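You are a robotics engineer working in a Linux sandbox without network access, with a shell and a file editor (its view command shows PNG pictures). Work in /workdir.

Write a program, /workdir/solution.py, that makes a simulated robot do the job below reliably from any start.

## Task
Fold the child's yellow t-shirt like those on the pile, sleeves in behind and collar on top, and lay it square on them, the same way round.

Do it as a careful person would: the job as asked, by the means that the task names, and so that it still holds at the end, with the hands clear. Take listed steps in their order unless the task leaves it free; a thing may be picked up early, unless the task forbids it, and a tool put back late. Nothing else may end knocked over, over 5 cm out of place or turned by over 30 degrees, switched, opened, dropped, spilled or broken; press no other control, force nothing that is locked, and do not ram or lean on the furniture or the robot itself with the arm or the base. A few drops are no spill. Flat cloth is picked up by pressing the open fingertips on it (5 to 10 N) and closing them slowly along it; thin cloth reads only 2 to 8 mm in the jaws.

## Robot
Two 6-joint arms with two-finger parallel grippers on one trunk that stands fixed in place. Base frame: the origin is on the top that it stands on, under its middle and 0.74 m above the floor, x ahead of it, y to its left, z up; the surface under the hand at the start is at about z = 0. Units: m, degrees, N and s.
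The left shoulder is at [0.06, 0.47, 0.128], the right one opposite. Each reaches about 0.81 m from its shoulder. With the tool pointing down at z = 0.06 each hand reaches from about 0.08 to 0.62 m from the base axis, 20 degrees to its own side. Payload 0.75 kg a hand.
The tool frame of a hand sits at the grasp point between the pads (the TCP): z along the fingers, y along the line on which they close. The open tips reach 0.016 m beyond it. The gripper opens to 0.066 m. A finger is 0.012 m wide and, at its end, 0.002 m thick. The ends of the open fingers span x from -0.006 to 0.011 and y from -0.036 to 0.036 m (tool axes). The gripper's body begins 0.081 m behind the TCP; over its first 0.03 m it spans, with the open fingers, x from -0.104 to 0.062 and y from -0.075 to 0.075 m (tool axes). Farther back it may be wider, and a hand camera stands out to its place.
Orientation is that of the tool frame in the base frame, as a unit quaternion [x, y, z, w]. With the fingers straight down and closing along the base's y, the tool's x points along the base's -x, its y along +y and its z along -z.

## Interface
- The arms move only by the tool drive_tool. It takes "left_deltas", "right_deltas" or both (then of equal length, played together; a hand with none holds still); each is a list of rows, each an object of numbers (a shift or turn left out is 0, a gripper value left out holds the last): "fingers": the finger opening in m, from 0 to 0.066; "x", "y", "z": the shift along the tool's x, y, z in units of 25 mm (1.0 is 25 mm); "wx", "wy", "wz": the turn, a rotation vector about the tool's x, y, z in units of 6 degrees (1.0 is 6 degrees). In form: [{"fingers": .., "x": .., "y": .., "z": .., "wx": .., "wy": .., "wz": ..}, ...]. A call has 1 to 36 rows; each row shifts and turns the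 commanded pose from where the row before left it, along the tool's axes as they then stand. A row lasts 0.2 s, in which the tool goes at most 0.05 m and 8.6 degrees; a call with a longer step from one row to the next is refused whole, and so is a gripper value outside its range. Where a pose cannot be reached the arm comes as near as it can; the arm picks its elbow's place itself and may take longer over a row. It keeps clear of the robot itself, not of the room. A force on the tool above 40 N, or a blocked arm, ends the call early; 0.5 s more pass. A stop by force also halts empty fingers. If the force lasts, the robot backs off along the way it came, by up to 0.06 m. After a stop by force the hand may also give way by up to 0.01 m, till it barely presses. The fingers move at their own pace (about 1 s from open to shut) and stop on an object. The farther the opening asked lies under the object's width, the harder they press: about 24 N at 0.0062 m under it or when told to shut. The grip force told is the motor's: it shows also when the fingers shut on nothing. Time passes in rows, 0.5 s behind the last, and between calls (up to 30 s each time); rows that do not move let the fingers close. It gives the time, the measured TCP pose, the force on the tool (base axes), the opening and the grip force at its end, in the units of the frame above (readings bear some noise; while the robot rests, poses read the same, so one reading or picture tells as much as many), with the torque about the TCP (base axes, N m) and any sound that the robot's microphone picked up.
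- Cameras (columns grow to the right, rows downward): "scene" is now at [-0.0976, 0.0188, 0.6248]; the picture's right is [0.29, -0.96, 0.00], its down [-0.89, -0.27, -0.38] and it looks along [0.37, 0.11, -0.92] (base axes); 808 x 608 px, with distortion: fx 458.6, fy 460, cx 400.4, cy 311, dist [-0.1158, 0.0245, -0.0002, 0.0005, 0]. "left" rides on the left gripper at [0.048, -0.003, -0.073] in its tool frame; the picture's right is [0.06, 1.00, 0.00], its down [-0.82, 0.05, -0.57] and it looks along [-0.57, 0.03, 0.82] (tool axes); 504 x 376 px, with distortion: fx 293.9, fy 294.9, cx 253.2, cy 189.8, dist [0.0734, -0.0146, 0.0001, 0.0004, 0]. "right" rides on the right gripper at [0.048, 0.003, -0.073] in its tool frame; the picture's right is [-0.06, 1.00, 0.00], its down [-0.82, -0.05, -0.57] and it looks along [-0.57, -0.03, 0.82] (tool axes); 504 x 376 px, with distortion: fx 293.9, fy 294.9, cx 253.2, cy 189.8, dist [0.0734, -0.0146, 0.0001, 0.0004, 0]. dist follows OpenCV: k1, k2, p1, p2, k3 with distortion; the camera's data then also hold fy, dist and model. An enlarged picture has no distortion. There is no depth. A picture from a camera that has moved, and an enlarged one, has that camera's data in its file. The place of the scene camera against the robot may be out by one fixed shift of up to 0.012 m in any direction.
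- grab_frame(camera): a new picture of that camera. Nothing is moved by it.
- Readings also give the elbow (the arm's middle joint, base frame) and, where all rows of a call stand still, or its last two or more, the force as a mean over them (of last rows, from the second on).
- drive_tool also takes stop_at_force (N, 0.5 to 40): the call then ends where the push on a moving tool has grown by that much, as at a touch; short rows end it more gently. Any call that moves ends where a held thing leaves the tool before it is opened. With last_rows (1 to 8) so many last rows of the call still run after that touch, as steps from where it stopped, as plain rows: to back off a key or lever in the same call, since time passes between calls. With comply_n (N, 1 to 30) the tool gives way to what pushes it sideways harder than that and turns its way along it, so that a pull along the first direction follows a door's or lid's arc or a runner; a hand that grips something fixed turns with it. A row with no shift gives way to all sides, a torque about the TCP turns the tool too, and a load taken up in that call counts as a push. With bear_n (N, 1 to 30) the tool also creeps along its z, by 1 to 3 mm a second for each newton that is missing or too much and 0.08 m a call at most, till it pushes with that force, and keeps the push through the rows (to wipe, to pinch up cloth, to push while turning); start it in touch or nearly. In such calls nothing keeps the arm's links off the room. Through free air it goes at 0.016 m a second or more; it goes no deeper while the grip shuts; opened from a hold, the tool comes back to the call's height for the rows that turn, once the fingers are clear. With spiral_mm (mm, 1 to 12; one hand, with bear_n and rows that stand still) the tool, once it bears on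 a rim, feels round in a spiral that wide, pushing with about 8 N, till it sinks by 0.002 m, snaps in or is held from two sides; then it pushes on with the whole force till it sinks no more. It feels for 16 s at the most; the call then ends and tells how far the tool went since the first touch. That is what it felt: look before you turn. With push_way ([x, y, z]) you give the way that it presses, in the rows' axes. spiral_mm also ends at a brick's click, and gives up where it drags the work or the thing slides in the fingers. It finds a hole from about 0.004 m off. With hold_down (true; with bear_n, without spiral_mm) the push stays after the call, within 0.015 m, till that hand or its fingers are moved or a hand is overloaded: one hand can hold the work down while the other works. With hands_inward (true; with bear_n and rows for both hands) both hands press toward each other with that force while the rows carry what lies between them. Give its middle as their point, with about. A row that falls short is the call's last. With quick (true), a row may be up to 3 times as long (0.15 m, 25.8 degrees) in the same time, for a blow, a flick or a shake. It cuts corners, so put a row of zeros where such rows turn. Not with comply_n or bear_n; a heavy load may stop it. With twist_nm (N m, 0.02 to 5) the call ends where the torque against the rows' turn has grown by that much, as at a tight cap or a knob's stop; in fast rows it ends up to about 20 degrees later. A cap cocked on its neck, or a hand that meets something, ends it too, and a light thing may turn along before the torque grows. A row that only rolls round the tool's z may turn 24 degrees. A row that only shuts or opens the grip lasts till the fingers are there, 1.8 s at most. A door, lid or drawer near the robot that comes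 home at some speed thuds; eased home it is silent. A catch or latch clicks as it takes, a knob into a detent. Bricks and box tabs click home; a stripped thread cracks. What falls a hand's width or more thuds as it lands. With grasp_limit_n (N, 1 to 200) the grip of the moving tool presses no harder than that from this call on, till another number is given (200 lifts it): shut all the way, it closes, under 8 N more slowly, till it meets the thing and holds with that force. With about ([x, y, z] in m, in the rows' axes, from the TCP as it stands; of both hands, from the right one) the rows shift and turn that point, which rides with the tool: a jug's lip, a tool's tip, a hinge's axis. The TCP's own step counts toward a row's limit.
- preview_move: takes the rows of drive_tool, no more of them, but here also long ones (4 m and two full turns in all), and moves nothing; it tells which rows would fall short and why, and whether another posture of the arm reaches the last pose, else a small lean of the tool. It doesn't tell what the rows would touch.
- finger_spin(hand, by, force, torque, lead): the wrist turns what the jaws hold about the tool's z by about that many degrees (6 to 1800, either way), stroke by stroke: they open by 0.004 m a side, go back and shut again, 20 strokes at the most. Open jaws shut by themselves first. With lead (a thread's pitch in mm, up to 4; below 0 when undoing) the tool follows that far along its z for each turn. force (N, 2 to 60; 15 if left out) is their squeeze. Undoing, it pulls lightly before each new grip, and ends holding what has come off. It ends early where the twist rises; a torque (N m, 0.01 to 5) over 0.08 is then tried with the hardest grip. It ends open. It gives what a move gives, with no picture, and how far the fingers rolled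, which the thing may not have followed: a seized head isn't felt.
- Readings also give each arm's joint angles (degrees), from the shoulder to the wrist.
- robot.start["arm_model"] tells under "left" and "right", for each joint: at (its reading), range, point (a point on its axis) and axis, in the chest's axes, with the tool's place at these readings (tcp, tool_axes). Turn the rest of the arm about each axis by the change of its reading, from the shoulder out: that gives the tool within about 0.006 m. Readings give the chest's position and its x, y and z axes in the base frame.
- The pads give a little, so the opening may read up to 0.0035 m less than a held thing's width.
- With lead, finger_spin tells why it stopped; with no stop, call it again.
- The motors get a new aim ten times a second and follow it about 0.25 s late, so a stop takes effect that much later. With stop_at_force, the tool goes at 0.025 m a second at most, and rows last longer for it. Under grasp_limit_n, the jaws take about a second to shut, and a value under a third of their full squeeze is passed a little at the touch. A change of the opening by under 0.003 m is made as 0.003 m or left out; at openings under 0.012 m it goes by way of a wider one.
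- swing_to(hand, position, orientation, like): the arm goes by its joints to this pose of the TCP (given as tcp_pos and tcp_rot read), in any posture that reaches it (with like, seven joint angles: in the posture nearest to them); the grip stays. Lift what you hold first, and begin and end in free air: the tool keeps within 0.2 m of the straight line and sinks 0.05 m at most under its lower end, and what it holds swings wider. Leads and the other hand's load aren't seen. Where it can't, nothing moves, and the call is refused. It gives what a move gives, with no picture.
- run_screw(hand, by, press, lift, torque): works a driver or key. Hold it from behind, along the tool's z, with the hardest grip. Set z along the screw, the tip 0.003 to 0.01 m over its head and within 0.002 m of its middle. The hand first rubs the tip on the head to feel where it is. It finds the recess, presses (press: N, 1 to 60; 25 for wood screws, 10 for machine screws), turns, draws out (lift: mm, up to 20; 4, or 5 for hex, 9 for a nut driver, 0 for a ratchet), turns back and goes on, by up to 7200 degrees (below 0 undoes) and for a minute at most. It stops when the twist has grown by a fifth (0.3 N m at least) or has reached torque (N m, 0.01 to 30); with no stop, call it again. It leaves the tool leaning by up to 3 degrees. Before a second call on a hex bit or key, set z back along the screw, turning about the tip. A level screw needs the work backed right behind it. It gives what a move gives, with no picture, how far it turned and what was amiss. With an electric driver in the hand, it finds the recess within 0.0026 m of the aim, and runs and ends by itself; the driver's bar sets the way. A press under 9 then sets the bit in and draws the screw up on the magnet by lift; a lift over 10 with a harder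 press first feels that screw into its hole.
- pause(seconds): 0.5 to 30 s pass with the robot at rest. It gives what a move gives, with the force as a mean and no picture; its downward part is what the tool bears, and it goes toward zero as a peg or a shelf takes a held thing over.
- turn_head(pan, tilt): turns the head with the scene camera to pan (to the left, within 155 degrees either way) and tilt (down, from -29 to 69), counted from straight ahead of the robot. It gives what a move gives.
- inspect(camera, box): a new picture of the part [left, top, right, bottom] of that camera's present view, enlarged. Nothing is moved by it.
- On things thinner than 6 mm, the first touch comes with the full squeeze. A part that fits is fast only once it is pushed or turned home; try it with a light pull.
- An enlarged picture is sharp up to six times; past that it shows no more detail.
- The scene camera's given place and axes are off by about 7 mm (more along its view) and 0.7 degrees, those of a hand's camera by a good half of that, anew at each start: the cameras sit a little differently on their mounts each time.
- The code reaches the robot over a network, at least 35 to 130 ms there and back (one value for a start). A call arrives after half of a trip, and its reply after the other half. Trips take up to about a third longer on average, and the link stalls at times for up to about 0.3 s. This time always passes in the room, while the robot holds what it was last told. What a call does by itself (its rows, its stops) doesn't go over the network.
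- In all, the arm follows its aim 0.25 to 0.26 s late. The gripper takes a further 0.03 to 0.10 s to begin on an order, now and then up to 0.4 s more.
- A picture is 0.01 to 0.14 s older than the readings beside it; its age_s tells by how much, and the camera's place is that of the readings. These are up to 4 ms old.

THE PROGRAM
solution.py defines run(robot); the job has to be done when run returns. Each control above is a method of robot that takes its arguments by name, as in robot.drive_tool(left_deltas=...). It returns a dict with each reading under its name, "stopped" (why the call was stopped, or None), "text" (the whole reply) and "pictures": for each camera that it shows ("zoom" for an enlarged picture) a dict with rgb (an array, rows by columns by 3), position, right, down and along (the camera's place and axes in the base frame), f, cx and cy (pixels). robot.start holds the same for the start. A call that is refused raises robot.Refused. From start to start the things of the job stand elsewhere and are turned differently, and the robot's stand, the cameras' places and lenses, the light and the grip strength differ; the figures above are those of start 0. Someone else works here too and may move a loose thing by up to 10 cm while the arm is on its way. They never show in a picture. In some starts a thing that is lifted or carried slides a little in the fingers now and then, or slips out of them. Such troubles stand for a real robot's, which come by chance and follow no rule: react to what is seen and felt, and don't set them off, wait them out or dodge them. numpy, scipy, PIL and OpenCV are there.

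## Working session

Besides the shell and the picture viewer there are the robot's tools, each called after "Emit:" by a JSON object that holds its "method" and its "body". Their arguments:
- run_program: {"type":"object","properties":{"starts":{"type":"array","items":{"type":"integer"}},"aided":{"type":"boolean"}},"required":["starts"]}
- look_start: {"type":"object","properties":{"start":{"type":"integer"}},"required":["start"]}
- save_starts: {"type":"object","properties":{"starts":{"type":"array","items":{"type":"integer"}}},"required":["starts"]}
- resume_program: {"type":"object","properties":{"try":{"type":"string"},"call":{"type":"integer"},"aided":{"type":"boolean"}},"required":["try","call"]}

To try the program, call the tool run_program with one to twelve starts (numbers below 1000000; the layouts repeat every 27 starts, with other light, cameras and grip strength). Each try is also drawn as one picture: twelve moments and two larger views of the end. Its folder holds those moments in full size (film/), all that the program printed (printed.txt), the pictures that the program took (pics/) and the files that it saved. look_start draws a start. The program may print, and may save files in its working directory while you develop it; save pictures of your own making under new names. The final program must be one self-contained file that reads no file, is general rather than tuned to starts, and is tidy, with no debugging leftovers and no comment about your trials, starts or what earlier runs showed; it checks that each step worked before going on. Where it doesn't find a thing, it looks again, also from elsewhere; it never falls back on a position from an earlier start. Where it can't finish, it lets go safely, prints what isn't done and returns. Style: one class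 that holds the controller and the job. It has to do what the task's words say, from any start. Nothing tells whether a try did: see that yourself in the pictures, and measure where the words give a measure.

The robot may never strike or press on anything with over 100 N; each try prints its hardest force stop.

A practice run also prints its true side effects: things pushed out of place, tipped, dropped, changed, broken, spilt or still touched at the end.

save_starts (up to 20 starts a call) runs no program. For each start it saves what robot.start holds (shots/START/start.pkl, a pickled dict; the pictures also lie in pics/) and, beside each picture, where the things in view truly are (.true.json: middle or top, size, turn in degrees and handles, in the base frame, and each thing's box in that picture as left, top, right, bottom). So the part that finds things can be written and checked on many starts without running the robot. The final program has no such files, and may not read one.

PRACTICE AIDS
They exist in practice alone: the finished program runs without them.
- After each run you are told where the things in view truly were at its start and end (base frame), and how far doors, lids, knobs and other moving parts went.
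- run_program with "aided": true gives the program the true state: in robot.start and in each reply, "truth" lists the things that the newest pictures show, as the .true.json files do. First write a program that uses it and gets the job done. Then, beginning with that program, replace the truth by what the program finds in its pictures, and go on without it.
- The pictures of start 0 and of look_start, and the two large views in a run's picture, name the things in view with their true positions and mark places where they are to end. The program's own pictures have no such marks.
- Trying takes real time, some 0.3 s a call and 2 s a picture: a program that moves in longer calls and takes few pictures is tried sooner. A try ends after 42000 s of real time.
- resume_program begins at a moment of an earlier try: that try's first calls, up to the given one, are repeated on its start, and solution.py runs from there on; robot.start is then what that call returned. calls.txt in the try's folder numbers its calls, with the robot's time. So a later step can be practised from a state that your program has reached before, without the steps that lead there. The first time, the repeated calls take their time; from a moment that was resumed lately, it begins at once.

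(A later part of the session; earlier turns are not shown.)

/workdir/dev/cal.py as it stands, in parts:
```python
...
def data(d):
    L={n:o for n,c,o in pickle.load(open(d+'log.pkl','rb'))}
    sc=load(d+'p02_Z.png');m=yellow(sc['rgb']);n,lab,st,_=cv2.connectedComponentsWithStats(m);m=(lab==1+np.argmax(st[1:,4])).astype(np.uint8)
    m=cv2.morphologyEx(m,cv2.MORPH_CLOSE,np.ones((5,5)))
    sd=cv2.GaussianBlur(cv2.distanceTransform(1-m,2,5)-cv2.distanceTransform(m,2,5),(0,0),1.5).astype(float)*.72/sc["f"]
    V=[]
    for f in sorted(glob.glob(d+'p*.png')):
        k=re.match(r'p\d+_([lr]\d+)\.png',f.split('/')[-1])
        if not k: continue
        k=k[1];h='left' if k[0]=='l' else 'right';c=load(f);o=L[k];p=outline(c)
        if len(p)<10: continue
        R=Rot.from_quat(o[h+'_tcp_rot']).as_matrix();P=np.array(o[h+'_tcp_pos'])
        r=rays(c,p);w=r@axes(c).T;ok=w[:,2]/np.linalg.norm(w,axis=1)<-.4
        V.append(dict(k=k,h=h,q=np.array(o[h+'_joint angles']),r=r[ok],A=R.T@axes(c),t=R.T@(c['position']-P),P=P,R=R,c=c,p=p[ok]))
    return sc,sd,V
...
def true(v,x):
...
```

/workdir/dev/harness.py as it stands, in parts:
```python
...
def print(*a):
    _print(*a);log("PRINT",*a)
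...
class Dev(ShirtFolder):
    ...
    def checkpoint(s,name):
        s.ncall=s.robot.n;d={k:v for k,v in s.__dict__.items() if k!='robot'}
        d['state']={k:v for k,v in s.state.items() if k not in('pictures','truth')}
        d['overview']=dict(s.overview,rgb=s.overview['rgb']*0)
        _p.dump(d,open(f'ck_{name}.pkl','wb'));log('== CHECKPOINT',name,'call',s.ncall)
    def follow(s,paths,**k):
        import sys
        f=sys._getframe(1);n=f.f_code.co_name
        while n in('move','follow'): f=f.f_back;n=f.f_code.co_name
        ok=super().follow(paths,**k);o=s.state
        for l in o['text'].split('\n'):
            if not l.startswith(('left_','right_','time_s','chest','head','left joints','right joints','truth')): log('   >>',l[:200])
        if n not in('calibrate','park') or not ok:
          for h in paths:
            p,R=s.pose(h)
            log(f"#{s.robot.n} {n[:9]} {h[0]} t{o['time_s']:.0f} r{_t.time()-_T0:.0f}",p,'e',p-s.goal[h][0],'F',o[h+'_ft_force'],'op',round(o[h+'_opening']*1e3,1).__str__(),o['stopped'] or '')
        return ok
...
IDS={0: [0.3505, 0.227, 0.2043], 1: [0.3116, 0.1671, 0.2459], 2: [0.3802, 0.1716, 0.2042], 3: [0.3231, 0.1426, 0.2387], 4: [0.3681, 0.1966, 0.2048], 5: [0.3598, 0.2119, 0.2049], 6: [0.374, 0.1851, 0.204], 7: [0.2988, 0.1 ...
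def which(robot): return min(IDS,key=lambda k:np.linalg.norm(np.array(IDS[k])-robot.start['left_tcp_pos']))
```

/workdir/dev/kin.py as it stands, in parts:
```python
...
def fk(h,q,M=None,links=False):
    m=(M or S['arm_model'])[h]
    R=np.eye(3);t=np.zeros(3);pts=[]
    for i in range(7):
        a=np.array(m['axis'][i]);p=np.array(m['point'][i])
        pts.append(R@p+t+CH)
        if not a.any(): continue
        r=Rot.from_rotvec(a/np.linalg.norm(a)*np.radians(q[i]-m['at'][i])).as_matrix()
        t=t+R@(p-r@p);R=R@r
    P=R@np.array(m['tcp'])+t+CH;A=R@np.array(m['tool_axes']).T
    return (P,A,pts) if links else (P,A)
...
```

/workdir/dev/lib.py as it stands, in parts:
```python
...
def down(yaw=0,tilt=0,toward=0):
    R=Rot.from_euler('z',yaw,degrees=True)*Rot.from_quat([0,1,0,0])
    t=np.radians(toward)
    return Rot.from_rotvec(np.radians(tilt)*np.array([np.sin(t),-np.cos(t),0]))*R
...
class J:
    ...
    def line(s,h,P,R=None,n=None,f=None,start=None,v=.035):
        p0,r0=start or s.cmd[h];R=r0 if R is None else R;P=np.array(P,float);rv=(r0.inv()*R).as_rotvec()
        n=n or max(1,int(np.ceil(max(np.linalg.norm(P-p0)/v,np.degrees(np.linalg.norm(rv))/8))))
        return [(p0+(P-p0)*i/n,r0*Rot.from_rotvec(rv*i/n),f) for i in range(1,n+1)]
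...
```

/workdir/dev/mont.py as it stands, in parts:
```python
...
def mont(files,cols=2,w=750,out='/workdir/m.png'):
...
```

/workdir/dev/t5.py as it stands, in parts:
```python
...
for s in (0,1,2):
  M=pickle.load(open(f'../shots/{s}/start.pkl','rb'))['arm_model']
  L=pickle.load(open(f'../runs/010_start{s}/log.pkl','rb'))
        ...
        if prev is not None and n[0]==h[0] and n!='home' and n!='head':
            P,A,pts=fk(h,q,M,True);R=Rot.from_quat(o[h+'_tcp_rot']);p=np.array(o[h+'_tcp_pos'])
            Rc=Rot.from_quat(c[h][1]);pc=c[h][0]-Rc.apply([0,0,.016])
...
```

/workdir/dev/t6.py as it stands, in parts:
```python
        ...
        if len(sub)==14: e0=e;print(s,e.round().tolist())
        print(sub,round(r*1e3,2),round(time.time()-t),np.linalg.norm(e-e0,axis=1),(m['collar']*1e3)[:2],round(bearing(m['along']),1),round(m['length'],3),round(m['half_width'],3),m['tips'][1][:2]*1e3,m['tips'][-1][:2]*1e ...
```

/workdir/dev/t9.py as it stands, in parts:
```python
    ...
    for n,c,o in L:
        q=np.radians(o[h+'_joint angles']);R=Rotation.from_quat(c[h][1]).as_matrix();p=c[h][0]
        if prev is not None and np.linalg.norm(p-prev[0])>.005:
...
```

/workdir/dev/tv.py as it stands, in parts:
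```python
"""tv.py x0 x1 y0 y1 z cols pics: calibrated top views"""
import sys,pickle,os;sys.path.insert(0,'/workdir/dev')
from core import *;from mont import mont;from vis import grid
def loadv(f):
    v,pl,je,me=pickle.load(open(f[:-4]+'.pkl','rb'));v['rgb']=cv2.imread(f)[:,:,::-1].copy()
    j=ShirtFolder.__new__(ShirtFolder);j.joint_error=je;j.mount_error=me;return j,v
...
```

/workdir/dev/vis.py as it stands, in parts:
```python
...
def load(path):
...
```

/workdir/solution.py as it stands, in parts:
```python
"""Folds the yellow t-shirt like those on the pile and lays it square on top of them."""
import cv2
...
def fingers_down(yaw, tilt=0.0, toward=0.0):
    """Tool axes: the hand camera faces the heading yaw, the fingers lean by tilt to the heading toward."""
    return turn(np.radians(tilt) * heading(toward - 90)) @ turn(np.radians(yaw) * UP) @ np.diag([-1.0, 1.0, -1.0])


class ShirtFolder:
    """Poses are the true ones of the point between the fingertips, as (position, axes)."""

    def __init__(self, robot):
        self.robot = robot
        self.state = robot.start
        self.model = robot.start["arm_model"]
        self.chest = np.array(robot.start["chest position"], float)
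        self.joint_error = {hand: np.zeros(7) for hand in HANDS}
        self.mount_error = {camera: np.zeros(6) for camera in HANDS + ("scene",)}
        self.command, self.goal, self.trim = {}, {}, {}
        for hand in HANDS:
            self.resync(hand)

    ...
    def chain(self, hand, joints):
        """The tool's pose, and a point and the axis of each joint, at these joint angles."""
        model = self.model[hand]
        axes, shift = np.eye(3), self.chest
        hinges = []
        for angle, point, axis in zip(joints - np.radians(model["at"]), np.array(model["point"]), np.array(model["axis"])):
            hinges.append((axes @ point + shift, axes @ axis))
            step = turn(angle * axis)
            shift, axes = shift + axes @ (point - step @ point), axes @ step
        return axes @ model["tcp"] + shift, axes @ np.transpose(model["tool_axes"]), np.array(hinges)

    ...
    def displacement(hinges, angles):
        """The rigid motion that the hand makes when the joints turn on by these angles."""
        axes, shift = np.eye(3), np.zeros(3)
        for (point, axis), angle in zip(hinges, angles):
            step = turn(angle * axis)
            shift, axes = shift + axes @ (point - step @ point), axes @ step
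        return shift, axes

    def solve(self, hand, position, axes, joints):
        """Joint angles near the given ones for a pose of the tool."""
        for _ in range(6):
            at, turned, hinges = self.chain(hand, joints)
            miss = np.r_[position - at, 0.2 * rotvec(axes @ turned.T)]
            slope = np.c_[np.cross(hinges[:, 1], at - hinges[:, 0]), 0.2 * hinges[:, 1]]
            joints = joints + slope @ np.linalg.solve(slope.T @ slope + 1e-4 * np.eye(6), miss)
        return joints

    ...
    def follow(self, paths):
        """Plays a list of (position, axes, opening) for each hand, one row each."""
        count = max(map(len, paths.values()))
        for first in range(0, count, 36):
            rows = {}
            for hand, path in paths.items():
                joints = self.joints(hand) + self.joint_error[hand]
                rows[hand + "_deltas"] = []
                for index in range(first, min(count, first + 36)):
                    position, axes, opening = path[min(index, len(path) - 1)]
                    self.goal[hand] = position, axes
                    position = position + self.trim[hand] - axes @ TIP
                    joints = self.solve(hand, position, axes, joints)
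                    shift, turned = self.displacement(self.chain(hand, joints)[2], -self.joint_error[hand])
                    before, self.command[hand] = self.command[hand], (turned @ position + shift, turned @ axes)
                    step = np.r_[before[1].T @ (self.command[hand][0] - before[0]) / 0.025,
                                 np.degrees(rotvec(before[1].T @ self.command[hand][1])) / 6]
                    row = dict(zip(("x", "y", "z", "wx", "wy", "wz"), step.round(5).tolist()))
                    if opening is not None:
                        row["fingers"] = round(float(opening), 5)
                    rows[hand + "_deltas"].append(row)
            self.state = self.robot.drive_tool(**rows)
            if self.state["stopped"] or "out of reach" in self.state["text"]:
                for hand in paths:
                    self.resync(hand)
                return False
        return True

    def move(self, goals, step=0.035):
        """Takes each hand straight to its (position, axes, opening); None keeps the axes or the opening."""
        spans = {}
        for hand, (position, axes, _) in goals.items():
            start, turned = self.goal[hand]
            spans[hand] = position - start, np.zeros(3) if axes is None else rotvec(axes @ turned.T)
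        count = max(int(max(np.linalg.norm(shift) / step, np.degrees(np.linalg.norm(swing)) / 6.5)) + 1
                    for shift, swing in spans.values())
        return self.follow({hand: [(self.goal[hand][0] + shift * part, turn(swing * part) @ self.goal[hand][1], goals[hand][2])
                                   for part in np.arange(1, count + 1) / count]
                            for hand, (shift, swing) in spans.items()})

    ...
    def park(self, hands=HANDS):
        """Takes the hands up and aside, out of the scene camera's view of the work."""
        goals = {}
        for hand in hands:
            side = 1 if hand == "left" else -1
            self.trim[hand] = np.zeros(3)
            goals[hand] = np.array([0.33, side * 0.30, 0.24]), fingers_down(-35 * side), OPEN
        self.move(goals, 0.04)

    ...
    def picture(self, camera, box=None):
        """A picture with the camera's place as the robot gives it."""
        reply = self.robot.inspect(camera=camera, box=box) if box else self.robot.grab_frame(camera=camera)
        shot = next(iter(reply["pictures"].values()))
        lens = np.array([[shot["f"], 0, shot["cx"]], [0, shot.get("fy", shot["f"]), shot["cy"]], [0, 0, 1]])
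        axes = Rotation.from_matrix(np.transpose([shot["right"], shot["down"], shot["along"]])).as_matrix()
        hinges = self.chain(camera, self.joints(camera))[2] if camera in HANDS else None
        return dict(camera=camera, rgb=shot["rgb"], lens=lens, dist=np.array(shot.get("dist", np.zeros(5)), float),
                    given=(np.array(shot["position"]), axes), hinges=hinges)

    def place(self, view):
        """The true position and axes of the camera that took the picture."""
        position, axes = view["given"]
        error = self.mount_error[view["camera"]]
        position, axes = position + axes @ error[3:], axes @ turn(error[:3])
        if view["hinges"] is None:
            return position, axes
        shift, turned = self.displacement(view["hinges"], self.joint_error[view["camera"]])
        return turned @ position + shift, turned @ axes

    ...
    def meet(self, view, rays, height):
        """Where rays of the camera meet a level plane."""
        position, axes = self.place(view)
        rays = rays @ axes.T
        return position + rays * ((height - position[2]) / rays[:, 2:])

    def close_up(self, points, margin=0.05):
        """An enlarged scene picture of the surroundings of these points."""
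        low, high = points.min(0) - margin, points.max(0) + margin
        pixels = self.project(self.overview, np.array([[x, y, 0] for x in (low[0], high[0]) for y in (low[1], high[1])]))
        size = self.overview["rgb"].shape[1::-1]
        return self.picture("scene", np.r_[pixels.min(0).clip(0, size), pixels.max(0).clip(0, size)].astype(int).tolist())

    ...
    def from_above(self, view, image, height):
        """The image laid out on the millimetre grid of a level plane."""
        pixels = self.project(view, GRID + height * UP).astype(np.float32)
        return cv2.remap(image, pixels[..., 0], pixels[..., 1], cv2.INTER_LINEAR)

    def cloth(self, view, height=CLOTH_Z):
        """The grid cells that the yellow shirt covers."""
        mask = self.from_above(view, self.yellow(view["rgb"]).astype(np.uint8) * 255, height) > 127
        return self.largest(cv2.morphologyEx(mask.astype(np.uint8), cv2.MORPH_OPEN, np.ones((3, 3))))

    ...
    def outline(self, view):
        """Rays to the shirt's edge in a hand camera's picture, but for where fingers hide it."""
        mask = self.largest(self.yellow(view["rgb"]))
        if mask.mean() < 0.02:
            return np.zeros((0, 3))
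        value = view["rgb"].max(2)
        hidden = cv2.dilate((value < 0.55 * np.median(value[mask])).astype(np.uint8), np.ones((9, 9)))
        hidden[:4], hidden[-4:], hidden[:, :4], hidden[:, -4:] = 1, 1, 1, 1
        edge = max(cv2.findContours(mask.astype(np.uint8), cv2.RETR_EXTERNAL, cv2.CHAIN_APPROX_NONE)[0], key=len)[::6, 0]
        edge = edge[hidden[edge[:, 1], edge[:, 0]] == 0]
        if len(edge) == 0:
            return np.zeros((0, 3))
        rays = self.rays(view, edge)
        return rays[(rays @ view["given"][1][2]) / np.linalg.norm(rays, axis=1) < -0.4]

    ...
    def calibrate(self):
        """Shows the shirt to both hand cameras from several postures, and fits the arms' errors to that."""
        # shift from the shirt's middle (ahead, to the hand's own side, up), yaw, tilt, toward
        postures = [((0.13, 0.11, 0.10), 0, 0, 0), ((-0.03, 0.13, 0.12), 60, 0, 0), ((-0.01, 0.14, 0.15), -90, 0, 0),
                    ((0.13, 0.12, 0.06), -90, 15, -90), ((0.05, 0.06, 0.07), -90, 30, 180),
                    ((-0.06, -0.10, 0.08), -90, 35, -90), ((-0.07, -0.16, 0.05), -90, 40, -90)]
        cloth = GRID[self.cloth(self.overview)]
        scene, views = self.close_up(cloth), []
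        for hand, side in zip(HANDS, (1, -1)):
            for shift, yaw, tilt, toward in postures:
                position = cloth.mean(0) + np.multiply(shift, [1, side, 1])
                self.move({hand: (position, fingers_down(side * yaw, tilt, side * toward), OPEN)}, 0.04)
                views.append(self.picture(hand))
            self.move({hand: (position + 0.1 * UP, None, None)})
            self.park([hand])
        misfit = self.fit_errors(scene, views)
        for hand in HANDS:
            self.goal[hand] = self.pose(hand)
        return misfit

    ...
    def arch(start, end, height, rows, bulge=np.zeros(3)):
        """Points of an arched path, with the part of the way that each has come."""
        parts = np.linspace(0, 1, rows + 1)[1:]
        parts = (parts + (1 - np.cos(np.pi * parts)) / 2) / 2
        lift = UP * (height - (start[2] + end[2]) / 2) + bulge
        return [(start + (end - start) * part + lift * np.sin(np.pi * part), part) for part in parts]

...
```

View /workdir/m.png

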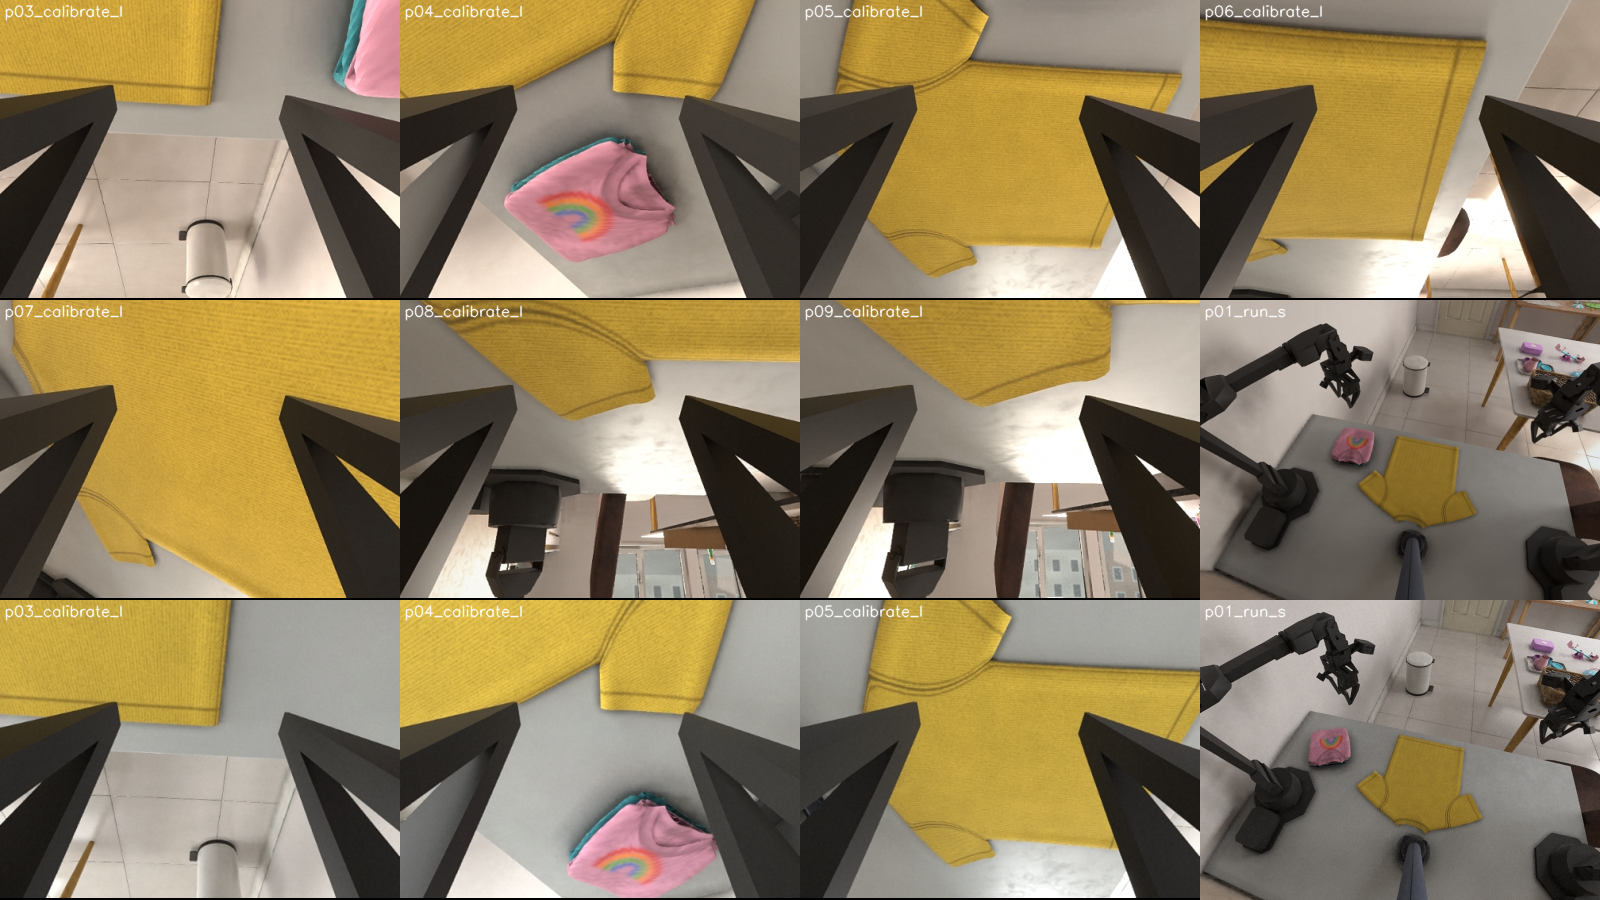

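```bash
cd /workdir/dev; cp core.py core_old.py; cat > core.py <<'EOF'
"""Folds the yellow t-shirt like those on the pile and lays it square on top of them."""
import cv2
import numpy as np
from scipy.ndimage import binary_fill_holes, map_coordinates
from scipy.optimize import least_squares
from scipy.spatial.transform import Rotation

HANDS = ("left", "right")
UP = np.array([0.0, 0.0, 1.0])
LEVEL = np.array([1.0, 1.0, 0.0])
TIP = np.array([0.0, 0.0, 0.016])       # fingertips in the tool frame
OPEN = 0.066
FLAT_Z, STRIP_Z, PACKET_Z = 0.002, 0.008, 0.015     # height of the shirt's outline: open, sides in, halved
GRID = np.stack(np.meshgrid(np.arange(0.0, 0.6, 0.001), np.arange(-0.45, 0.65, 0.001), 0.0,
                            indexing="ij"), -1)[:, :, 0]


def heading(degrees):
    return np.array([np.cos(np.radians(degrees)), np.sin(np.radians(degrees)), 0.0])


def bearing(vector):
    return np.degrees(np.arctan2(vector[1], vector[0]))


def turn(rotvec):
    return cv2.Rodrigues(np.asarray(rotvec, float))[0]


def rotvec(matrix):
    return Rotation.from_matrix(matrix).as_rotvec()


def fingers_down(yaw, tilt=0.0, toward=0.0):
    """Tool axes: the hand camera faces the heading yaw, the fingers lean by tilt to the heading toward."""
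    return turn(np.radians(tilt) * heading(toward - 90)) @ turn(np.radians(yaw) * UP) @ np.diag([-1.0, 1.0, -1.0])


def grown(mask, cells):
    return cv2.distanceTransform((~mask).astype(np.uint8), cv2.DIST_L2, 5) <= cells


def shrunk(mask, cells):
    return ~grown(~mask, cells)


def patches(mask):
    """The connected parts of a mask, largest first."""
    _, labels, stats, _ = cv2.connectedComponentsWithStats(mask.astype(np.uint8))
    return [labels == label + 1 for label in np.argsort(-stats[1:, cv2.CC_STAT_AREA])[:6]] or [mask]


def require(condition, trouble):
    if not condition:
        raise RuntimeError(trouble)


class ShirtFolder:
    """Poses are the true ones of the point between the fingertips, as (position, axes).

    Directions called "along" run from the collar down the shirt, "across" to the left of that.
    """

    def __init__(self, robot):
        self.robot = robot
        self.state = robot.start
        self.model = robot.start["arm_model"]
        self.chest = np.array(robot.start["chest position"], float)
        self.joint_error = {hand: np.zeros(7) for hand in HANDS}
        self.mount_error = {camera: np.zeros(6) for camera in HANDS + ("scene",)}
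        self.lag_sums = {hand: np.tile([[0.1, 0.0, 0.0], [0.0, 0.02, 0.0]], (7, 1, 1)) for hand in HANDS}
        self.command, self.goal, self.trim, self.posture, self.drift = {}, {}, {}, {}, {}
        self.trail = {}                 # for each hand that holds cloth, its way since it took hold
        self.overview = self.shirt = self.pile = None
        for hand in HANDS:
            self.command[hand] = self.reading(hand)
            self.resync(hand)

    # ---------------------------------------------------------------- kinematics

    def joints(self, hand):
        return np.radians(self.state[hand + "_joint angles"])

    def chain(self, hand, joints):
        """The tool's pose, and a point and the axis of each joint, at these joint angles."""
        model = self.model[hand]
        axes, shift = np.eye(3), self.chest
        hinges = []
        for angle, point, axis in zip(joints - np.radians(model["at"]), np.array(model["point"]), np.array(model["axis"])):
            hinges.append((axes @ point + shift, axes @ axis))
            step = turn(angle * axis)
            shift, axes = shift + axes @ (point - step @ point), axes @ step
        return axes @ model["tcp"] + shift, axes @ np.transpose(model["tool_axes"]), np.array(hinges)

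    @staticmethod
    def displacement(hinges, angles):
        """The rigid motion that the hand makes when the joints turn on by these angles."""
        axes, shift = np.eye(3), np.zeros(3)
        for (point, axis), angle in zip(hinges, angles):
            step = turn(angle * axis)
            shift, axes = shift + axes @ (point - step @ point), axes @ step
        return shift, axes

    def solve(self, hand, position, axes, joints):
        """Joint angles near the given ones for a pose of the tool."""
        for _ in range(6):
            at, turned, hinges = self.chain(hand, joints)
            miss = np.r_[position - at, 0.2 * rotvec(axes @ turned.T)]
            slope = np.c_[np.cross(hinges[:, 1], at - hinges[:, 0]), 0.2 * hinges[:, 1]]
            joints = joints + slope @ np.linalg.solve(slope.T @ slope + 1e-4 * np.eye(6), miss)
        return joints

    def reading(self, hand):
        return np.array(self.state[hand + "_tcp_pos"]), Rotation.from_quat(self.state[hand + "_tcp_rot"]).as_matrix()

    def pose(self, hand):
        position, axes = self.reading(hand)
        shift, turned = self.displacement(self.chain(hand, self.joints(hand))[2], self.joint_error[hand])
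        return turned @ (position + axes @ TIP) + shift, turned @ axes

    def resync(self, hand):
        """Makes the hand's goal the pose that it has."""
        self.goal[hand], self.posture[hand] = self.pose(hand), self.joints(hand) + self.joint_error[hand]
        self.trim[hand], self.drift[hand] = np.zeros(3), np.zeros(7)

    def loads(self, hand):
        """What makes each joint rest off its aim: the way it last turned (friction) and the hand's lever (weight)."""
        position, _, hinges = self.chain(hand, self.posture[hand])
        lever = np.cross(hinges[:, 1], (hinges[5, 0] + position) / 2 - hinges[:, 0])[:, 2]
        return np.c_[self.drift[hand], lever]

    def learn_lag(self, hand):
        """Adds how far the joints now rest from their aim to the least-squares sums that predict it."""
        joints, loads = self.joints(hand), self.loads(hand)
        position, axes, _ = self.chain(hand, joints)
        (at, turned), (aim, aim_axes) = self.reading(hand), self.command[hand]
        lag = joints - self.solve(hand, position + aim - at, aim_axes @ turned.T @ axes, joints)
        self.lag_sums[hand] += loads[:, :, None] * np.c_[loads, lag][:, None, :]

    def aim(self, hand, position, axes):
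        """The pose to command next, so that the fingertips truly come to this one."""
        position = position + self.trim[hand] - axes @ TIP
        before, self.posture[hand] = self.posture[hand], self.solve(hand, position, axes, self.posture[hand])
        self.drift[hand] = np.clip(self.drift[hand] + (self.posture[hand] - before) / np.radians(0.5), -1, 1)
        sums = self.lag_sums[hand]
        lag = (np.linalg.solve(sums[..., :2], sums[..., 2:])[..., 0] * self.loads(hand)).sum(1)
        shift, turned = self.displacement(self.chain(hand, self.posture[hand])[2], -self.joint_error[hand] - lag)
        return turned @ position + shift, turned @ axes

    # ---------------------------------------------------------------- motion

    def rows(self, waypoints):
        """Rows that take each hand on to its (position, axes, opening)."""
        steps = {}
        for hand, (position, axes, _) in waypoints.items():
            (start, turned), self.command[hand] = self.command[hand], self.aim(hand, position, axes)
            steps[hand] = turned.T @ (self.command[hand][0] - start), rotvec(turned.T @ self.command[hand][1])
            self.goal[hand] = position, axes
        count = 1 + int(max(max(np.linalg.norm(shift) / 0.049, np.degrees(np.linalg.norm(swing)) / 8.4)
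                            for shift, swing in steps.values()))
        rows = [{} for _ in range(count)]
        for hand, (shift, swing) in steps.items():
            for index, row in enumerate(rows):
                step = np.r_[turn(-swing * index / count) @ shift / 0.025, np.degrees(swing) / 6] / count
                row[hand] = dict(zip(("x", "y", "z", "wx", "wy", "wz"), step.round(5).tolist()))
                if waypoints[hand][2] is not None:
                    row[hand]["fingers"] = round(float(waypoints[hand][2]), 5)
        return rows

    def follow(self, paths):
        """Plays equally long lists of (position, axes, opening), one for each hand; None keeps the opening."""
        waypoints = [dict(zip(paths, points)) for points in zip(*paths.values())]
        for first in range(0, len(waypoints), 16):
            part = waypoints[first:first + 16]
            rows = [row for points in part for row in self.rows(points)]
            for start in range(0, len(rows), 36):
                self.drive({hand: [row[hand] for row in rows[start:start + 36]] for hand in paths})
            for hand in set(paths) & set(self.trail):
                self.trail[hand] += [points[hand][:2] for points in part]
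            require(all(map(self.holds, self.trail)), "the cloth slipped out of the fingers")

    def drive(self, rows):
        self.state = self.robot.drive_tool(**{hand + "_deltas": deltas for hand, deltas in rows.items()})
        if self.state["stopped"] or "out of reach" in self.state["text"]:
            for hand in HANDS:
                self.command[hand] = self.reading(hand)
                self.resync(hand)
            raise RuntimeError(f"the arm stopped short ({self.state['stopped'] or 'out of reach'})")

    def move(self, goals, step=0.035):
        """Takes each hand straight to its (position, axes, opening); None keeps the axes or the opening."""
        spans = {}
        for hand, (position, axes, _) in goals.items():
            start, turned = self.goal[hand]
            spans[hand] = position - start, np.zeros(3) if axes is None else rotvec(axes @ turned.T)
        count = 1 + int(max(max(np.linalg.norm(shift) / step, np.degrees(np.linalg.norm(swing)) / 6.5)
                            for shift, swing in spans.values()))
        self.follow({hand: [(self.goal[hand][0] + shift * part, turn(swing * part) @ self.goal[hand][1], goals[hand][2])
                            for part in np.arange(1, count + 1) / count]
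                     for hand, (shift, swing) in spans.items()})
        for hand, (position, _, _) in goals.items():
            if position[2] > 0.035 and hand not in self.trail:
                self.learn_lag(hand)

    def shift(self, hands, by, step=0.02):
        self.move({hand: (self.goal[hand][0] + by, None, None) for hand in hands}, step)

    def settle(self, hands):
        """Takes out what is left between the goal and the hand."""
        for _ in range(2):
            misses = {hand: self.goal[hand][0] - self.pose(hand)[0] for hand in hands}
            misses = {hand: miss for hand, miss in misses.items() if np.linalg.norm(miss) > 0.0025}
            if not misses:
                return
            for hand, miss in misses.items():
                self.trim[hand] = np.clip(self.trim[hand] + 0.7 * miss, -0.015, 0.015)
            self.follow({hand: [(*self.goal[hand], None)] for hand in misses})

    def park(self, hands=HANDS):
        """Takes the hands up and aside, out of the scene camera's view of the work."""
        goals = {}
        for hand in hands:
            side = 1 if hand == "left" else -1
            self.trim[hand] = np.zeros(3)
            goals[hand] = np.array([0.33, side * 0.30, 0.24]), fingers_down(-35 * side), OPEN
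        self.move(goals, 0.04)

    # ---------------------------------------------------------------- gripping

    def holds(self, hand):
        return self.state[hand + "_opening"] > 0.0007

    def press(self, hands, force):
        """Lowers the fingertips till they bear with about this force, beyond the 3 N that friction shows."""
        for _ in range(5):
            missing = {hand: force + 3 - self.state[hand + "_ft_force"][2] for hand in hands}
            deeper = {hand: [(self.goal[hand][0] - UP * min(0.0013 * miss, 0.006), self.goal[hand][1], None)]
                      for hand, miss in missing.items() if miss > 1.2}
            if not deeper:
                return
            self.follow(deeper)

    def touch_down(self, grips, opening, force, mask, height):
        """Sets the open fingers of each hand down at its (position, axes), if the shirt still lies as in the mask."""
        rest = {hand: position + UP * abs(axes[2, 1]) * opening / 2 for hand, (position, axes) in grips.items()}
        self.move({hand: (rest[hand] + 0.09 * UP, grips[hand][1], opening) for hand in grips}, 0.04)
        self.shift(grips, -0.05 * UP)
        self.settle(grips)
        strayed = self.cloth(self.picture("scene"), height) & ~grown(mask, 7)
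        require(strayed.sum() < 400, "the shirt was moved")
        self.follow({hand: [(rest[hand] + over * UP, grips[hand][1], None) for over in (0.028, 0.016, 0.006, -0.004)]
                     for hand in grips})
        self.press(grips, force)

    def shut(self, hands):
        self.drive({hand: [{"fingers": 0.0}] for hand in hands})
        require(all(map(self.holds, hands)), "the fingers got no hold of the cloth")
        for hand in hands:
            self.trail[hand], self.trim[hand] = [self.pose(hand)], np.zeros(3)

    def release(self, hands, opening):
        for hand in hands:
            self.trail.pop(hand, None)
        self.drive({hand: [{"fingers": opening}] for hand in hands})

    def back_out(self):
        """Lays held cloth back where it was taken up, lets go, and takes the hands clear."""
        trails, self.trail = self.trail, {}
        if any(map(self.holds, trails)):
            self.follow({hand: [(*pose, None) for pose in trail[::-1]] for hand, trail in trails.items()})
        low = [hand for hand in HANDS if self.goal[hand][0][2] < 0.15]
        if low:
            self.release(low, 0.03)
            self.shift(low, 0.09 * UP)
        self.park()

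    @staticmethod
    def arch(start, end, height, rows, bulge=0.0):
        """Points of an arched path, with the part of the way that each has come."""
        parts = np.linspace(0, 1, rows + 1)[1:]
        parts = (parts + (1 - np.cos(np.pi * parts)) / 2) / 2
        lift = UP * (height - (start[2] + end[2]) / 2) + bulge
        return [(start + (end - start) * part + lift * np.sin(np.pi * part), part) for part in parts]

    # ---------------------------------------------------------------- cameras

    def picture(self, camera, box=None):
        """A picture with the camera's place as the robot gives it."""
        reply = self.robot.inspect(camera=camera, box=box) if box else self.robot.grab_frame(camera=camera)
        shot = next(iter(reply["pictures"].values()))
        lens = np.array([[shot["f"], 0, shot["cx"]], [0, shot.get("fy", shot["f"]), shot["cy"]], [0, 0, 1]])
        axes = Rotation.from_matrix(np.transpose([shot["right"], shot["down"], shot["along"]])).as_matrix()
        hinges = self.chain(camera, self.joints(camera))[2] if camera in HANDS else None
        return dict(camera=camera, rgb=shot["rgb"], lens=lens, dist=np.array(shot.get("dist", np.zeros(5)), float),
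                    given=(np.array(shot["position"]), axes), hinges=hinges)

    def place(self, view):
        """The true position and axes of the camera that took the picture."""
        position, axes = view["given"]
        error = self.mount_error[view["camera"]]
        position, axes = position + axes @ error[3:], axes @ turn(error[:3])
        if view["hinges"] is None:
            return position, axes
        shift, turned = self.displacement(view["hinges"], self.joint_error[view["camera"]])
        return turned @ position + shift, turned @ axes

    def project(self, view, points):
        position, axes = self.place(view)
        local = (points - position) @ axes
        flat = local[..., :2] / np.maximum(local[..., 2:], 1e-6)
        square = np.minimum((flat ** 2).sum(-1, keepdims=True), 2.0)
        flat = flat * (1 + view["dist"][0] * square + view["dist"][1] * square ** 2)
        return flat * np.diag(view["lens"])[:2] + view["lens"][:2, 2]

    def meet(self, view, rays, height):
        """Where rays of the camera meet a level plane."""
        position, axes = self.place(view)
        rays = rays @ axes.T
        return position + rays * ((height - position[2]) / rays[:, 2:])

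    def from_above(self, view, image, height):
        """The image laid out on the millimetre grid of a level plane."""
        pixels = self.project(view, GRID + height * UP).astype(np.float32)
        return cv2.remap(image, pixels[..., 0], pixels[..., 1], cv2.INTER_LINEAR)

    def footprint(self, view, mask, *heights):
        """The grid cells that a thing covers, given its mask in a picture and the heights of its rim."""
        cells = np.all([self.from_above(view, mask.astype(np.uint8) * 255, height) > 127 for height in heights], 0)
        return grown(shrunk(cells, 1.5), 1.5)

    def close_up(self, points, margin=0.04):
        """An enlarged scene picture of the surroundings of these points."""
        corners = np.array(np.meshgrid(*zip(points.min(0) - margin * LEVEL, points.max(0) + margin))).reshape(3, -1).T
        pixels, size = self.project(self.overview, corners), self.overview["rgb"].shape[1::-1]
        return self.picture("scene", np.r_[pixels.min(0).clip(0, size), pixels.max(0).clip(0, size)].astype(int).tolist())

    # ---------------------------------------------------------------- seeing the shirt

    @staticmethod
    def yellow(rgb):
        hue, saturation, value = cv2.split(cv2.cvtColor(cv2.GaussianBlur(rgb, (0, 0), 0.7), cv2.COLOR_RGB2HSV))
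        return (hue > 14) & (hue < 36) & (saturation > 120) & (value > 40)

    def cloth(self, view, *heights):
        """The grid cells that the yellow shirt covers."""
        return binary_fill_holes(patches(self.footprint(view, self.yellow(view["rgb"]), *heights))[0])

    def look(self, *heights):
        """Finds the shirt in the whole scene, then takes its outline from an enlarged picture."""
        self.overview = self.picture("scene")
        mask = self.cloth(self.overview, *heights)
        require(mask.sum() > 8000, "the yellow shirt is not in sight")
        return self.cloth(self.close_up(GRID[mask] + heights[0] * UP), *heights)

    @staticmethod
    def edge(points, along, side, first, last):
        """A point on the left (side 1) or right edge between two parts of the length, and the edge's direction."""
        across = np.cross(UP, along)
        u, v = points @ along, side * points @ across
        stations = u.min() + np.ptp(u) * np.linspace(first, last, 9)
        reach = side * np.array([v[np.abs(u - station) < 0.003].max() for station in stations])
        slope = np.polyfit(stations, reach, 1)[0]
        return stations.mean() * along + reach.mean() * across, heading(bearing(along + slope * across))

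    def rectangle(self, mask, along):
        """The rectangle that a folded shirt fills, given roughly how it runs."""
        points = GRID[mask]
        for _ in range(3):
            (left, left_way), (right, right_way) = (self.edge(points, along, side, 0.2, 0.85) for side in (1, -1))
            along = heading(bearing(left_way + right_way))
        across, middle = np.cross(UP, along), (left + right) / 2
        u, v = (points - middle) @ along, (points - middle) @ across
        near, far, width = u.min(), u[np.abs(v) < 0.015].max(initial=0), (left - right) @ across
        return dict(along=along, across=across, length=far - near, width=width, mask=mask,
                    collar=middle + near * along, end=middle + far * along, centre=middle + (near + far) / 2 * along,
                    jut=max(np.abs(v).max() - width / 2, u.max() - far))

    def measure_open_shirt(self, mask):
        """The direction and half the body's width of the shirt as it lies spread out."""
        points = GRID[mask]
        centre, sample, filled = points.mean(0), points[::37], mask.astype(np.float32)

        def symmetry(angle):
            across = heading(angle + 90)
            mirrored = sample - 2 * np.outer((sample - centre) @ across, across)
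            return map_coordinates(filled, ((mirrored - GRID[0, 0]) * 1000).T[:2], order=1).mean()

        angle = max(np.arange(0, 180, 3.0), key=symmetry)
        angle = max(angle + np.arange(-3, 3, 0.2), key=symmetry)
        require(len(points) > 30000 and symmetry(angle) > 0.9, "the shirt is not seen lying spread out")
        along, across = heading(angle), heading(angle + 90)
        sleeve = points[np.argmax(np.abs((points - centre) @ across))]
        along = along * np.sign((centre - sleeve) @ along)
        left, right = (self.edge(points, along, side, 0.6, 0.95)[0] for side in (1, -1))
        return dict(along=along, half_width=np.linalg.norm(left - right) / 2)

    # ---------------------------------------------------------------- seeing the pile

    def tints(self, view):
        """The picture's colours relative to the bare table's, scaled to full brightness."""
        rgb = cv2.GaussianBlur(view["rgb"], (0, 0), 1.0).astype(np.float32) + 4
        table = self.from_above(view, rgb, 0.0)[::4, ::4][GRID[::4, ::4, 0] < 0.4]
        table = table[table.min(1) > 0.6 * table.max(1) + 10]
        require(len(table) > 0, "the table is not in sight")
        rgb = rgb / np.median(table / table.mean(1, keepdims=True), 0)
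        return rgb / rgb.max(2, keepdims=True)

    def coloured(self, view):
        """The mask of what is neither grey nor the yellow shirt with its print."""
        shirt = grown(binary_fill_holes(patches(self.yellow(view["rgb"]))[0]), 3)
        if shirt.mean() < 0.004:
            shirt[:] = False
        return (self.tints(view).min(2) < 0.79) & (view["rgb"].max(2) > 45) & ~shirt

    def find_pile(self, view, top):
        """The rectangle of the folded shirts, running from their collars toward the print on their chests."""
        cells = self.footprint(view, binary_fill_holes(self.coloured(view)), 0.45 * top, 0.8 * top)
        for mask in patches(grown(shrunk(cells, 8), 8)):
            _, sides, angle = cv2.minAreaRect(GRID[mask][:, :2].astype(np.float32))
            if 0.11 < min(sides) and max(sides) < 0.26 and mask.sum() * 1e-6 > 0.75 * sides[0] * sides[1]:
                inner = shrunk(mask, 15)
                tints = self.from_above(view, self.tints(view), top)[inner]
                marked = np.linalg.norm(tints - np.median(tints, 0), axis=1) > 0.2
                require(marked.any(), "it does not show which way round the pile lies")
                way = GRID[inner][marked].mean(0) - GRID[mask].mean(0)
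                along = max((heading(angle + 90 * quarter) for quarter in range(4)), key=way.dot)
                return dict(self.rectangle(mask, along), top=top)
        raise RuntimeError("the pile of folded shirts is not in sight")

    def measure_pile(self):
        """Finds the pile, and its height as that at which the scene and the hand camera see the same pattern."""
        pile = self.find_pile(self.overview, 0.03)
        scene = self.close_up(GRID[pile["mask"]])
        self.move({"left": (pile["centre"] * [0.85, 0.9, 0] + 0.2 * UP, fingers_down(0, 15, 180), OPEN)}, 0.04)
        views = scene, self.picture("left")
        self.park(["left"])
        points, tints = GRID[shrunk(pile["mask"], 15)][::5], [self.tints(view) for view in views]

        def likeness(height):
            seen = [np.array([map_coordinates(plane, self.project(view, points + height * UP).T[::-1], order=1)
                              for plane in tint.transpose(2, 0, 1)]) for view, tint in zip(views, tints)]
            return np.corrcoef([(colours - colours.mean(1, keepdims=True)).ravel() for colours in seen])[0, 1]

        top = max(np.arange(0.01, 0.12, 0.001), key=likeness)
        require(likeness(top) > 0.6, "the cameras disagree about the pile")
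        return self.find_pile(scene, top)

    # ---------------------------------------------------------------- calibration

    def outline(self, view):
        """Rays to the shirt's edge in a hand camera's picture, but for where fingers hide it."""
        mask = patches(self.yellow(view["rgb"]))[0]
        if mask.mean() < 0.02:
            return np.zeros((0, 3))
        value = view["rgb"].max(2)
        hidden = grown(value < 0.55 * np.median(value[mask]), 5)
        hidden[:4] = hidden[-4:] = hidden[:, :4] = hidden[:, -4:] = True
        edge = max(cv2.findContours(mask.astype(np.uint8), cv2.RETR_EXTERNAL, cv2.CHAIN_APPROX_NONE)[0], key=len)[::6]
        rays = np.c_[cv2.undistortPoints(edge.astype(float), view["lens"], view["dist"])[:, 0], np.ones(len(edge))]
        steep = rays @ view["given"][1][2] < -0.4 * np.linalg.norm(rays, axis=1)
        return rays[steep & ~hidden[edge[:, 0, 1], edge[:, 0, 0]]]

    def fit_errors(self, scene, views):
        """Fits joint and camera errors that make all pictures agree on the shirt's edge; gives the misfit left."""
        mask = shrunk(grown(patches(self.yellow(scene["rgb"]))[0], 2), 2).astype(np.uint8)
        distance = cv2.distanceTransform(1 - mask, cv2.DIST_L2, 5) - cv2.distanceTransform(mask, cv2.DIST_L2, 5)
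        distance = cv2.GaussianBlur(distance, (0, 0), 1.5).astype(float) * 1.15 * scene["given"][0][2] / scene["lens"][0, 0]
        outlines = [self.outline(view) for view in views]
        arm = np.r_[np.radians([1.5, 1.0, 0.01, 1.0, 3.0, 1.5, 2.0]), np.radians([0.3] * 3), [0.003] * 3]
        spread = np.r_[arm, arm, np.radians([0.5] * 3), [0.008] * 3]

        def misfit(errors):
            parts = np.split(errors * spread, [7, 13, 20, 26])
            self.joint_error = dict(left=parts[0], right=parts[2])
            self.mount_error = dict(left=parts[1], right=parts[3], scene=parts[4])
            points = np.vstack([self.meet(view, rays, FLAT_Z) for view, rays in zip(views, outlines)])
            return map_coordinates(distance, self.project(scene, points).T[::-1], order=1, mode="nearest")

        def cost(errors, reach):
            miss = misfit(errors) / reach
            return np.r_[np.sign(miss) * np.sqrt(np.log1p(miss ** 2)) * reach / 0.006, errors]

        errors = np.zeros(len(spread))
        for reach in (0.02, 0.006, 0.002):
            errors = least_squares(cost, errors, args=(reach,), max_nfev=12).x
        return np.median(np.abs(misfit(errors)))

    def calibrate(self):
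        """Shows the shirt to both hand cameras from several postures, and fits the arms' errors to that."""
        # shift from the shirt's middle (ahead, to the hand's own side, up), yaw, tilt, toward
        postures = [((0.13, 0.11, 0.10), 0, 0, 0), ((-0.03, 0.13, 0.12), 60, 0, 0), ((-0.01, 0.14, 0.15), -90, 0, 0),
                    ((0.13, 0.12, 0.06), -90, 15, -90), ((0.05, 0.06, 0.07), -90, 30, 180),
                    ((-0.06, -0.10, 0.08), -90, 35, -90), ((-0.07, -0.16, 0.05), -90, 40, -90)]
        mask = self.cloth(self.overview, FLAT_Z)
        scene, views = self.close_up(GRID[mask]), []
        for hand, side in zip(HANDS, (1, -1)):
            for shift, yaw, tilt, toward in postures:
                position = GRID[mask].mean(0) + np.multiply(shift, [1, side, 1])
                self.move({hand: (position, fingers_down(side * yaw, tilt, side * toward), OPEN)}, 0.04)
                views.append(self.picture(hand))
            self.shift([hand], 0.1 * UP, 0.035)
            self.park([hand])
        require((self.cloth(self.picture("scene"), FLAT_Z) & ~grown(mask, 3)).sum() < 300, "the shirt was moved")
        misfit = self.fit_errors(scene, views)
        for hand in HANDS:
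            self.resync(hand)
        require(misfit < 0.002, "the cameras disagree about the shirt")

    # ---------------------------------------------------------------- the job

    SLACK, DX, WIDER = 0.08, -0.004, 0.003
    SPREAD, HEM_TILT, HEM_SHORT = 0.005, 0, 0.034
    SCOOP_TILT, SCOOP_OPEN, END_TILT, END_Z, LAND = 30, 0.05, 50, 0.02, -0.01

    def sight(self):
        """Turns the head till the spread shirt and the pile are both in view."""
        self.park()
        for pan, tilt in ((15, 56), (0, 60), (30, 52), (-20, 56), (15, 45)):
            self.state = self.robot.turn_head(pan=pan, tilt=tilt)
            try:
                self.measure_open_shirt(self.look(FLAT_Z))
                self.find_pile(self.overview, 0.03)
                return
            except RuntimeError as trouble:
                missing = trouble
        raise missing

    def survey(self):
        self.sight()
        self.calibrate()
        self.shirt = self.measure_open_shirt(self.look(FLAT_Z))
        self.pile = self.measure_pile()

    def fold_over(self, mask, out, crease, along):
        """Takes the cloth that reaches farthest in the direction out, and lays it in over the crease line."""
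        hand = "right" if out[1] > 0 else "left"
        yaw, way = bearing(out), heading(bearing(out - 0.27 * along))
        grip = GRID[mask][np.argmax(GRID[mask] @ way)] - 0.008 * way
        end = grip - (2 * (grip @ out - crease) - self.SLACK) * out + self.DX * along
        self.touch_down({hand: (grip, fingers_down(yaw, 40, yaw))}, 0.03, 5.0, mask, FLAT_Z)
        self.shut([hand])
        # Swinging out toward the hem makes the whole side of the shirt turn over with the sleeve.
        self.follow({hand: [(point, fingers_down(yaw, 40 + 20 * part, yaw), None) for point, part in
                            self.arch(grip + 0.008 * UP, end + 0.035 * UP, 0.1, 14, 0.02 * along)]})
        self.release([hand], OPEN)
        # The cuff is left standing: stroke it down flat.
        self.move({hand: (end + 0.07 * UP, fingers_down(yaw, 35, yaw), None)}, 0.02)
        self.move({hand: (end + 0.065 * UP + 0.04 * out, None, 0.02)}, 0.02)
        self.move({hand: (end + 0.04 * UP + 0.035 * out, None, None)}, 0.02)
        self.settle([hand])
        self.move({hand: (end + 0.025 * UP + 0.03 * out, None, None)}, 0.02)
        self.shift([hand], -0.09 * out, 0.015)
        self.move({hand: (end + 0.09 * UP - 0.06 * out, fingers_down(yaw, 15, yaw), None)}, 0.025)
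        self.park([hand])

    def fold_side(self, side):
        """Folds the left (1) or the right side in, parallel to the other edge. The left is folded first."""
        mask = self.look(FLAT_Z)
        other, along = self.edge(GRID[mask], self.shirt["along"], -side, 0.55, 0.92)
        out, half = side * np.cross(UP, along), self.pile["width"] / 2 + self.WIDER
        crease = other @ out + half + (self.shirt["half_width"] if side > 0 else half)
        if (GRID[mask] @ out).max() - crease > 0.025:
            self.fold_over(mask, out, crease, along)
            mask = self.look(STRIP_Z)
        require((GRID[mask] @ out).max() - crease < 0.025, "a side of the shirt still sticks out")

    def fold_in_half(self):
        """Takes the hem by both corners and lays it over onto the shoulders."""
        strip = self.rectangle(self.look(STRIP_Z), self.shirt["along"])
        along, across, yaw = strip["along"], strip["across"], bearing(strip["along"])
        if strip["length"] > self.pile["length"] + 0.04:
            sides = dict(zip(HANDS, (1, -1)))
            corners = {hand: self.edge(GRID[strip["mask"]], along, side, 0.85, 0.95)[0] for hand, side in sides.items()}
            grips = {hand: (corner + ((strip["end"] - corner) @ along - 0.013) * along - 0.016 * sides[hand] * across,
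                            fingers_down(yaw + 90 * sides[hand], 15, yaw - 90 * sides[hand]))
                     for hand, corner in corners.items()}
            self.touch_down(grips, 0.036, 4.0, strip["mask"], STRIP_Z)
            self.shut(HANDS)
            # Drawing the strip away first straightens it and makes room for the hands in front of the trunk.
            draw = np.clip(0.11 - strip["collar"][0], 0.01, 0.05) * along
            starts = {hand: grips[hand][0] + draw + 0.012 * UP for hand in HANDS}
            self.move({hand: (starts[hand], None, None) for hand in HANDS}, 0.015)
            travel = (self.HEM_SHORT + 0.013 - strip["length"]) * along + 0.028 * UP
            self.follow({hand: [(point, turn(-np.radians(self.HEM_TILT) * part * across) @ grips[hand][1], None) for point, part in
                                self.arch(starts[hand], starts[hand] + travel + self.SPREAD * side * across, 0.14, 20)]
                         for hand, side in sides.items()})
            self.release(HANDS, 0.045)
            self.shift(HANDS, 0.07 * UP - 0.02 * along)
            self.park()
        packet = self.rectangle(self.look(PACKET_Z), along)
        require(packet["length"] < self.pile["length"] + 0.04, "the hem has not come over")
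        self.shirt["along"] = packet["along"]

    def take_packet(self, packet, roll, floor):
        """Scoops the folded shirt up by the middle of its fold, till it hangs collar down."""
        along, yaw = packet["along"], bearing(packet["along"])
        tilt, opening = self.SCOOP_TILT, self.SCOOP_OPEN
        axes = fingers_down(yaw + roll, tilt, yaw + 180)
        grip = packet["end"] + (0.004 - opening / 2 * np.cos(np.radians(tilt))) * along + floor * UP
        self.touch_down({"left": (grip, axes)}, opening, 3.0, packet["mask"], floor + PACKET_Z)
        start, sink = self.goal["left"][0], -opening / 2 * np.sin(np.radians(tilt)) * UP - 0.006 * along
        self.follow({"left": [(start + sink * part, axes, opening * (1 - part)) for part in (0.25, 0.5, 0.72, 1.0)]})
        self.shut(["left"])
        self.follow({"left": [(grip + (0.01 + 0.21 * np.sin(angle)) * UP - (0.006 + 0.09 * (1 - np.cos(angle))) * along,
                               fingers_down(yaw + roll, tilt * (1 - angle / np.pi * 2), yaw + 180), None)
                              for angle in np.linspace(0, np.pi / 2, 11)[1:]]})

    def bring_over_pile(self, hang):
        """Turns the hanging shirt's chest to the pile's collar end and holds it there, wherever the pile now is."""
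        lookout = np.array([0.25, 0.07, self.pile["top"] + hang + 0.05])
        for _ in range(3):
            self.move({"left": (lookout, fingers_down(0), None)}, 0.03)
            self.overview = self.picture("scene")
            rough = self.find_pile(self.overview, self.pile["top"])
            pile = self.pile = self.find_pile(self.close_up(GRID[rough["mask"]]), self.pile["top"])
            yaw = bearing(pile["along"])
            self.move({"left": (lookout + [0.02, 0.08, 0], fingers_down(min(yaw + 90, 80)), None)}, 0.03)
            self.move({"left": (pile["collar"] + self.LAND * pile["along"] + lookout[2] * UP,
                                fingers_down(yaw + 90, 30, yaw + 180), None)}, 0.025)
            view = self.picture("scene")
            seen = self.footprint(view, self.coloured(view), 0.45 * pile["top"], 0.8 * pile["top"])
            if (shrunk(seen, 3) & grown(pile["mask"], 100) & ~grown(pile["mask"], 8)).sum() < 300:
                return
        raise RuntimeError("the pile keeps moving")

    def lay_packet(self, length):
        """Sets the collar end down on the pile's, lowers the rest away from it and draws the shirt into place."""
        hang = length - 0.03
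        self.bring_over_pile(hang)
        along, yaw, top = self.pile["along"], bearing(self.pile["along"]), self.pile["top"]
        start = self.pile["collar"] + self.LAND * along + (top + self.END_Z) * UP
        self.follow({"left": [(start + (hang - 0.025) * np.sin(angle) ** 1.3 * along + (hang - 0.01) * np.cos(angle) * UP,
                               fingers_down(yaw + 90, 30 + (self.END_TILT - 30) * angle / np.pi * 2, yaw + 180), None)
                              for angle in np.linspace(0, np.pi / 2, 13)]})
        for _ in range(2):
            points = GRID[self.cloth(self.close_up(GRID[self.pile["mask"]] + top * UP, 0.06), top + 0.006, top + 0.015)]
            require(len(points) > 5000, "the shirt is not seen on the pile")
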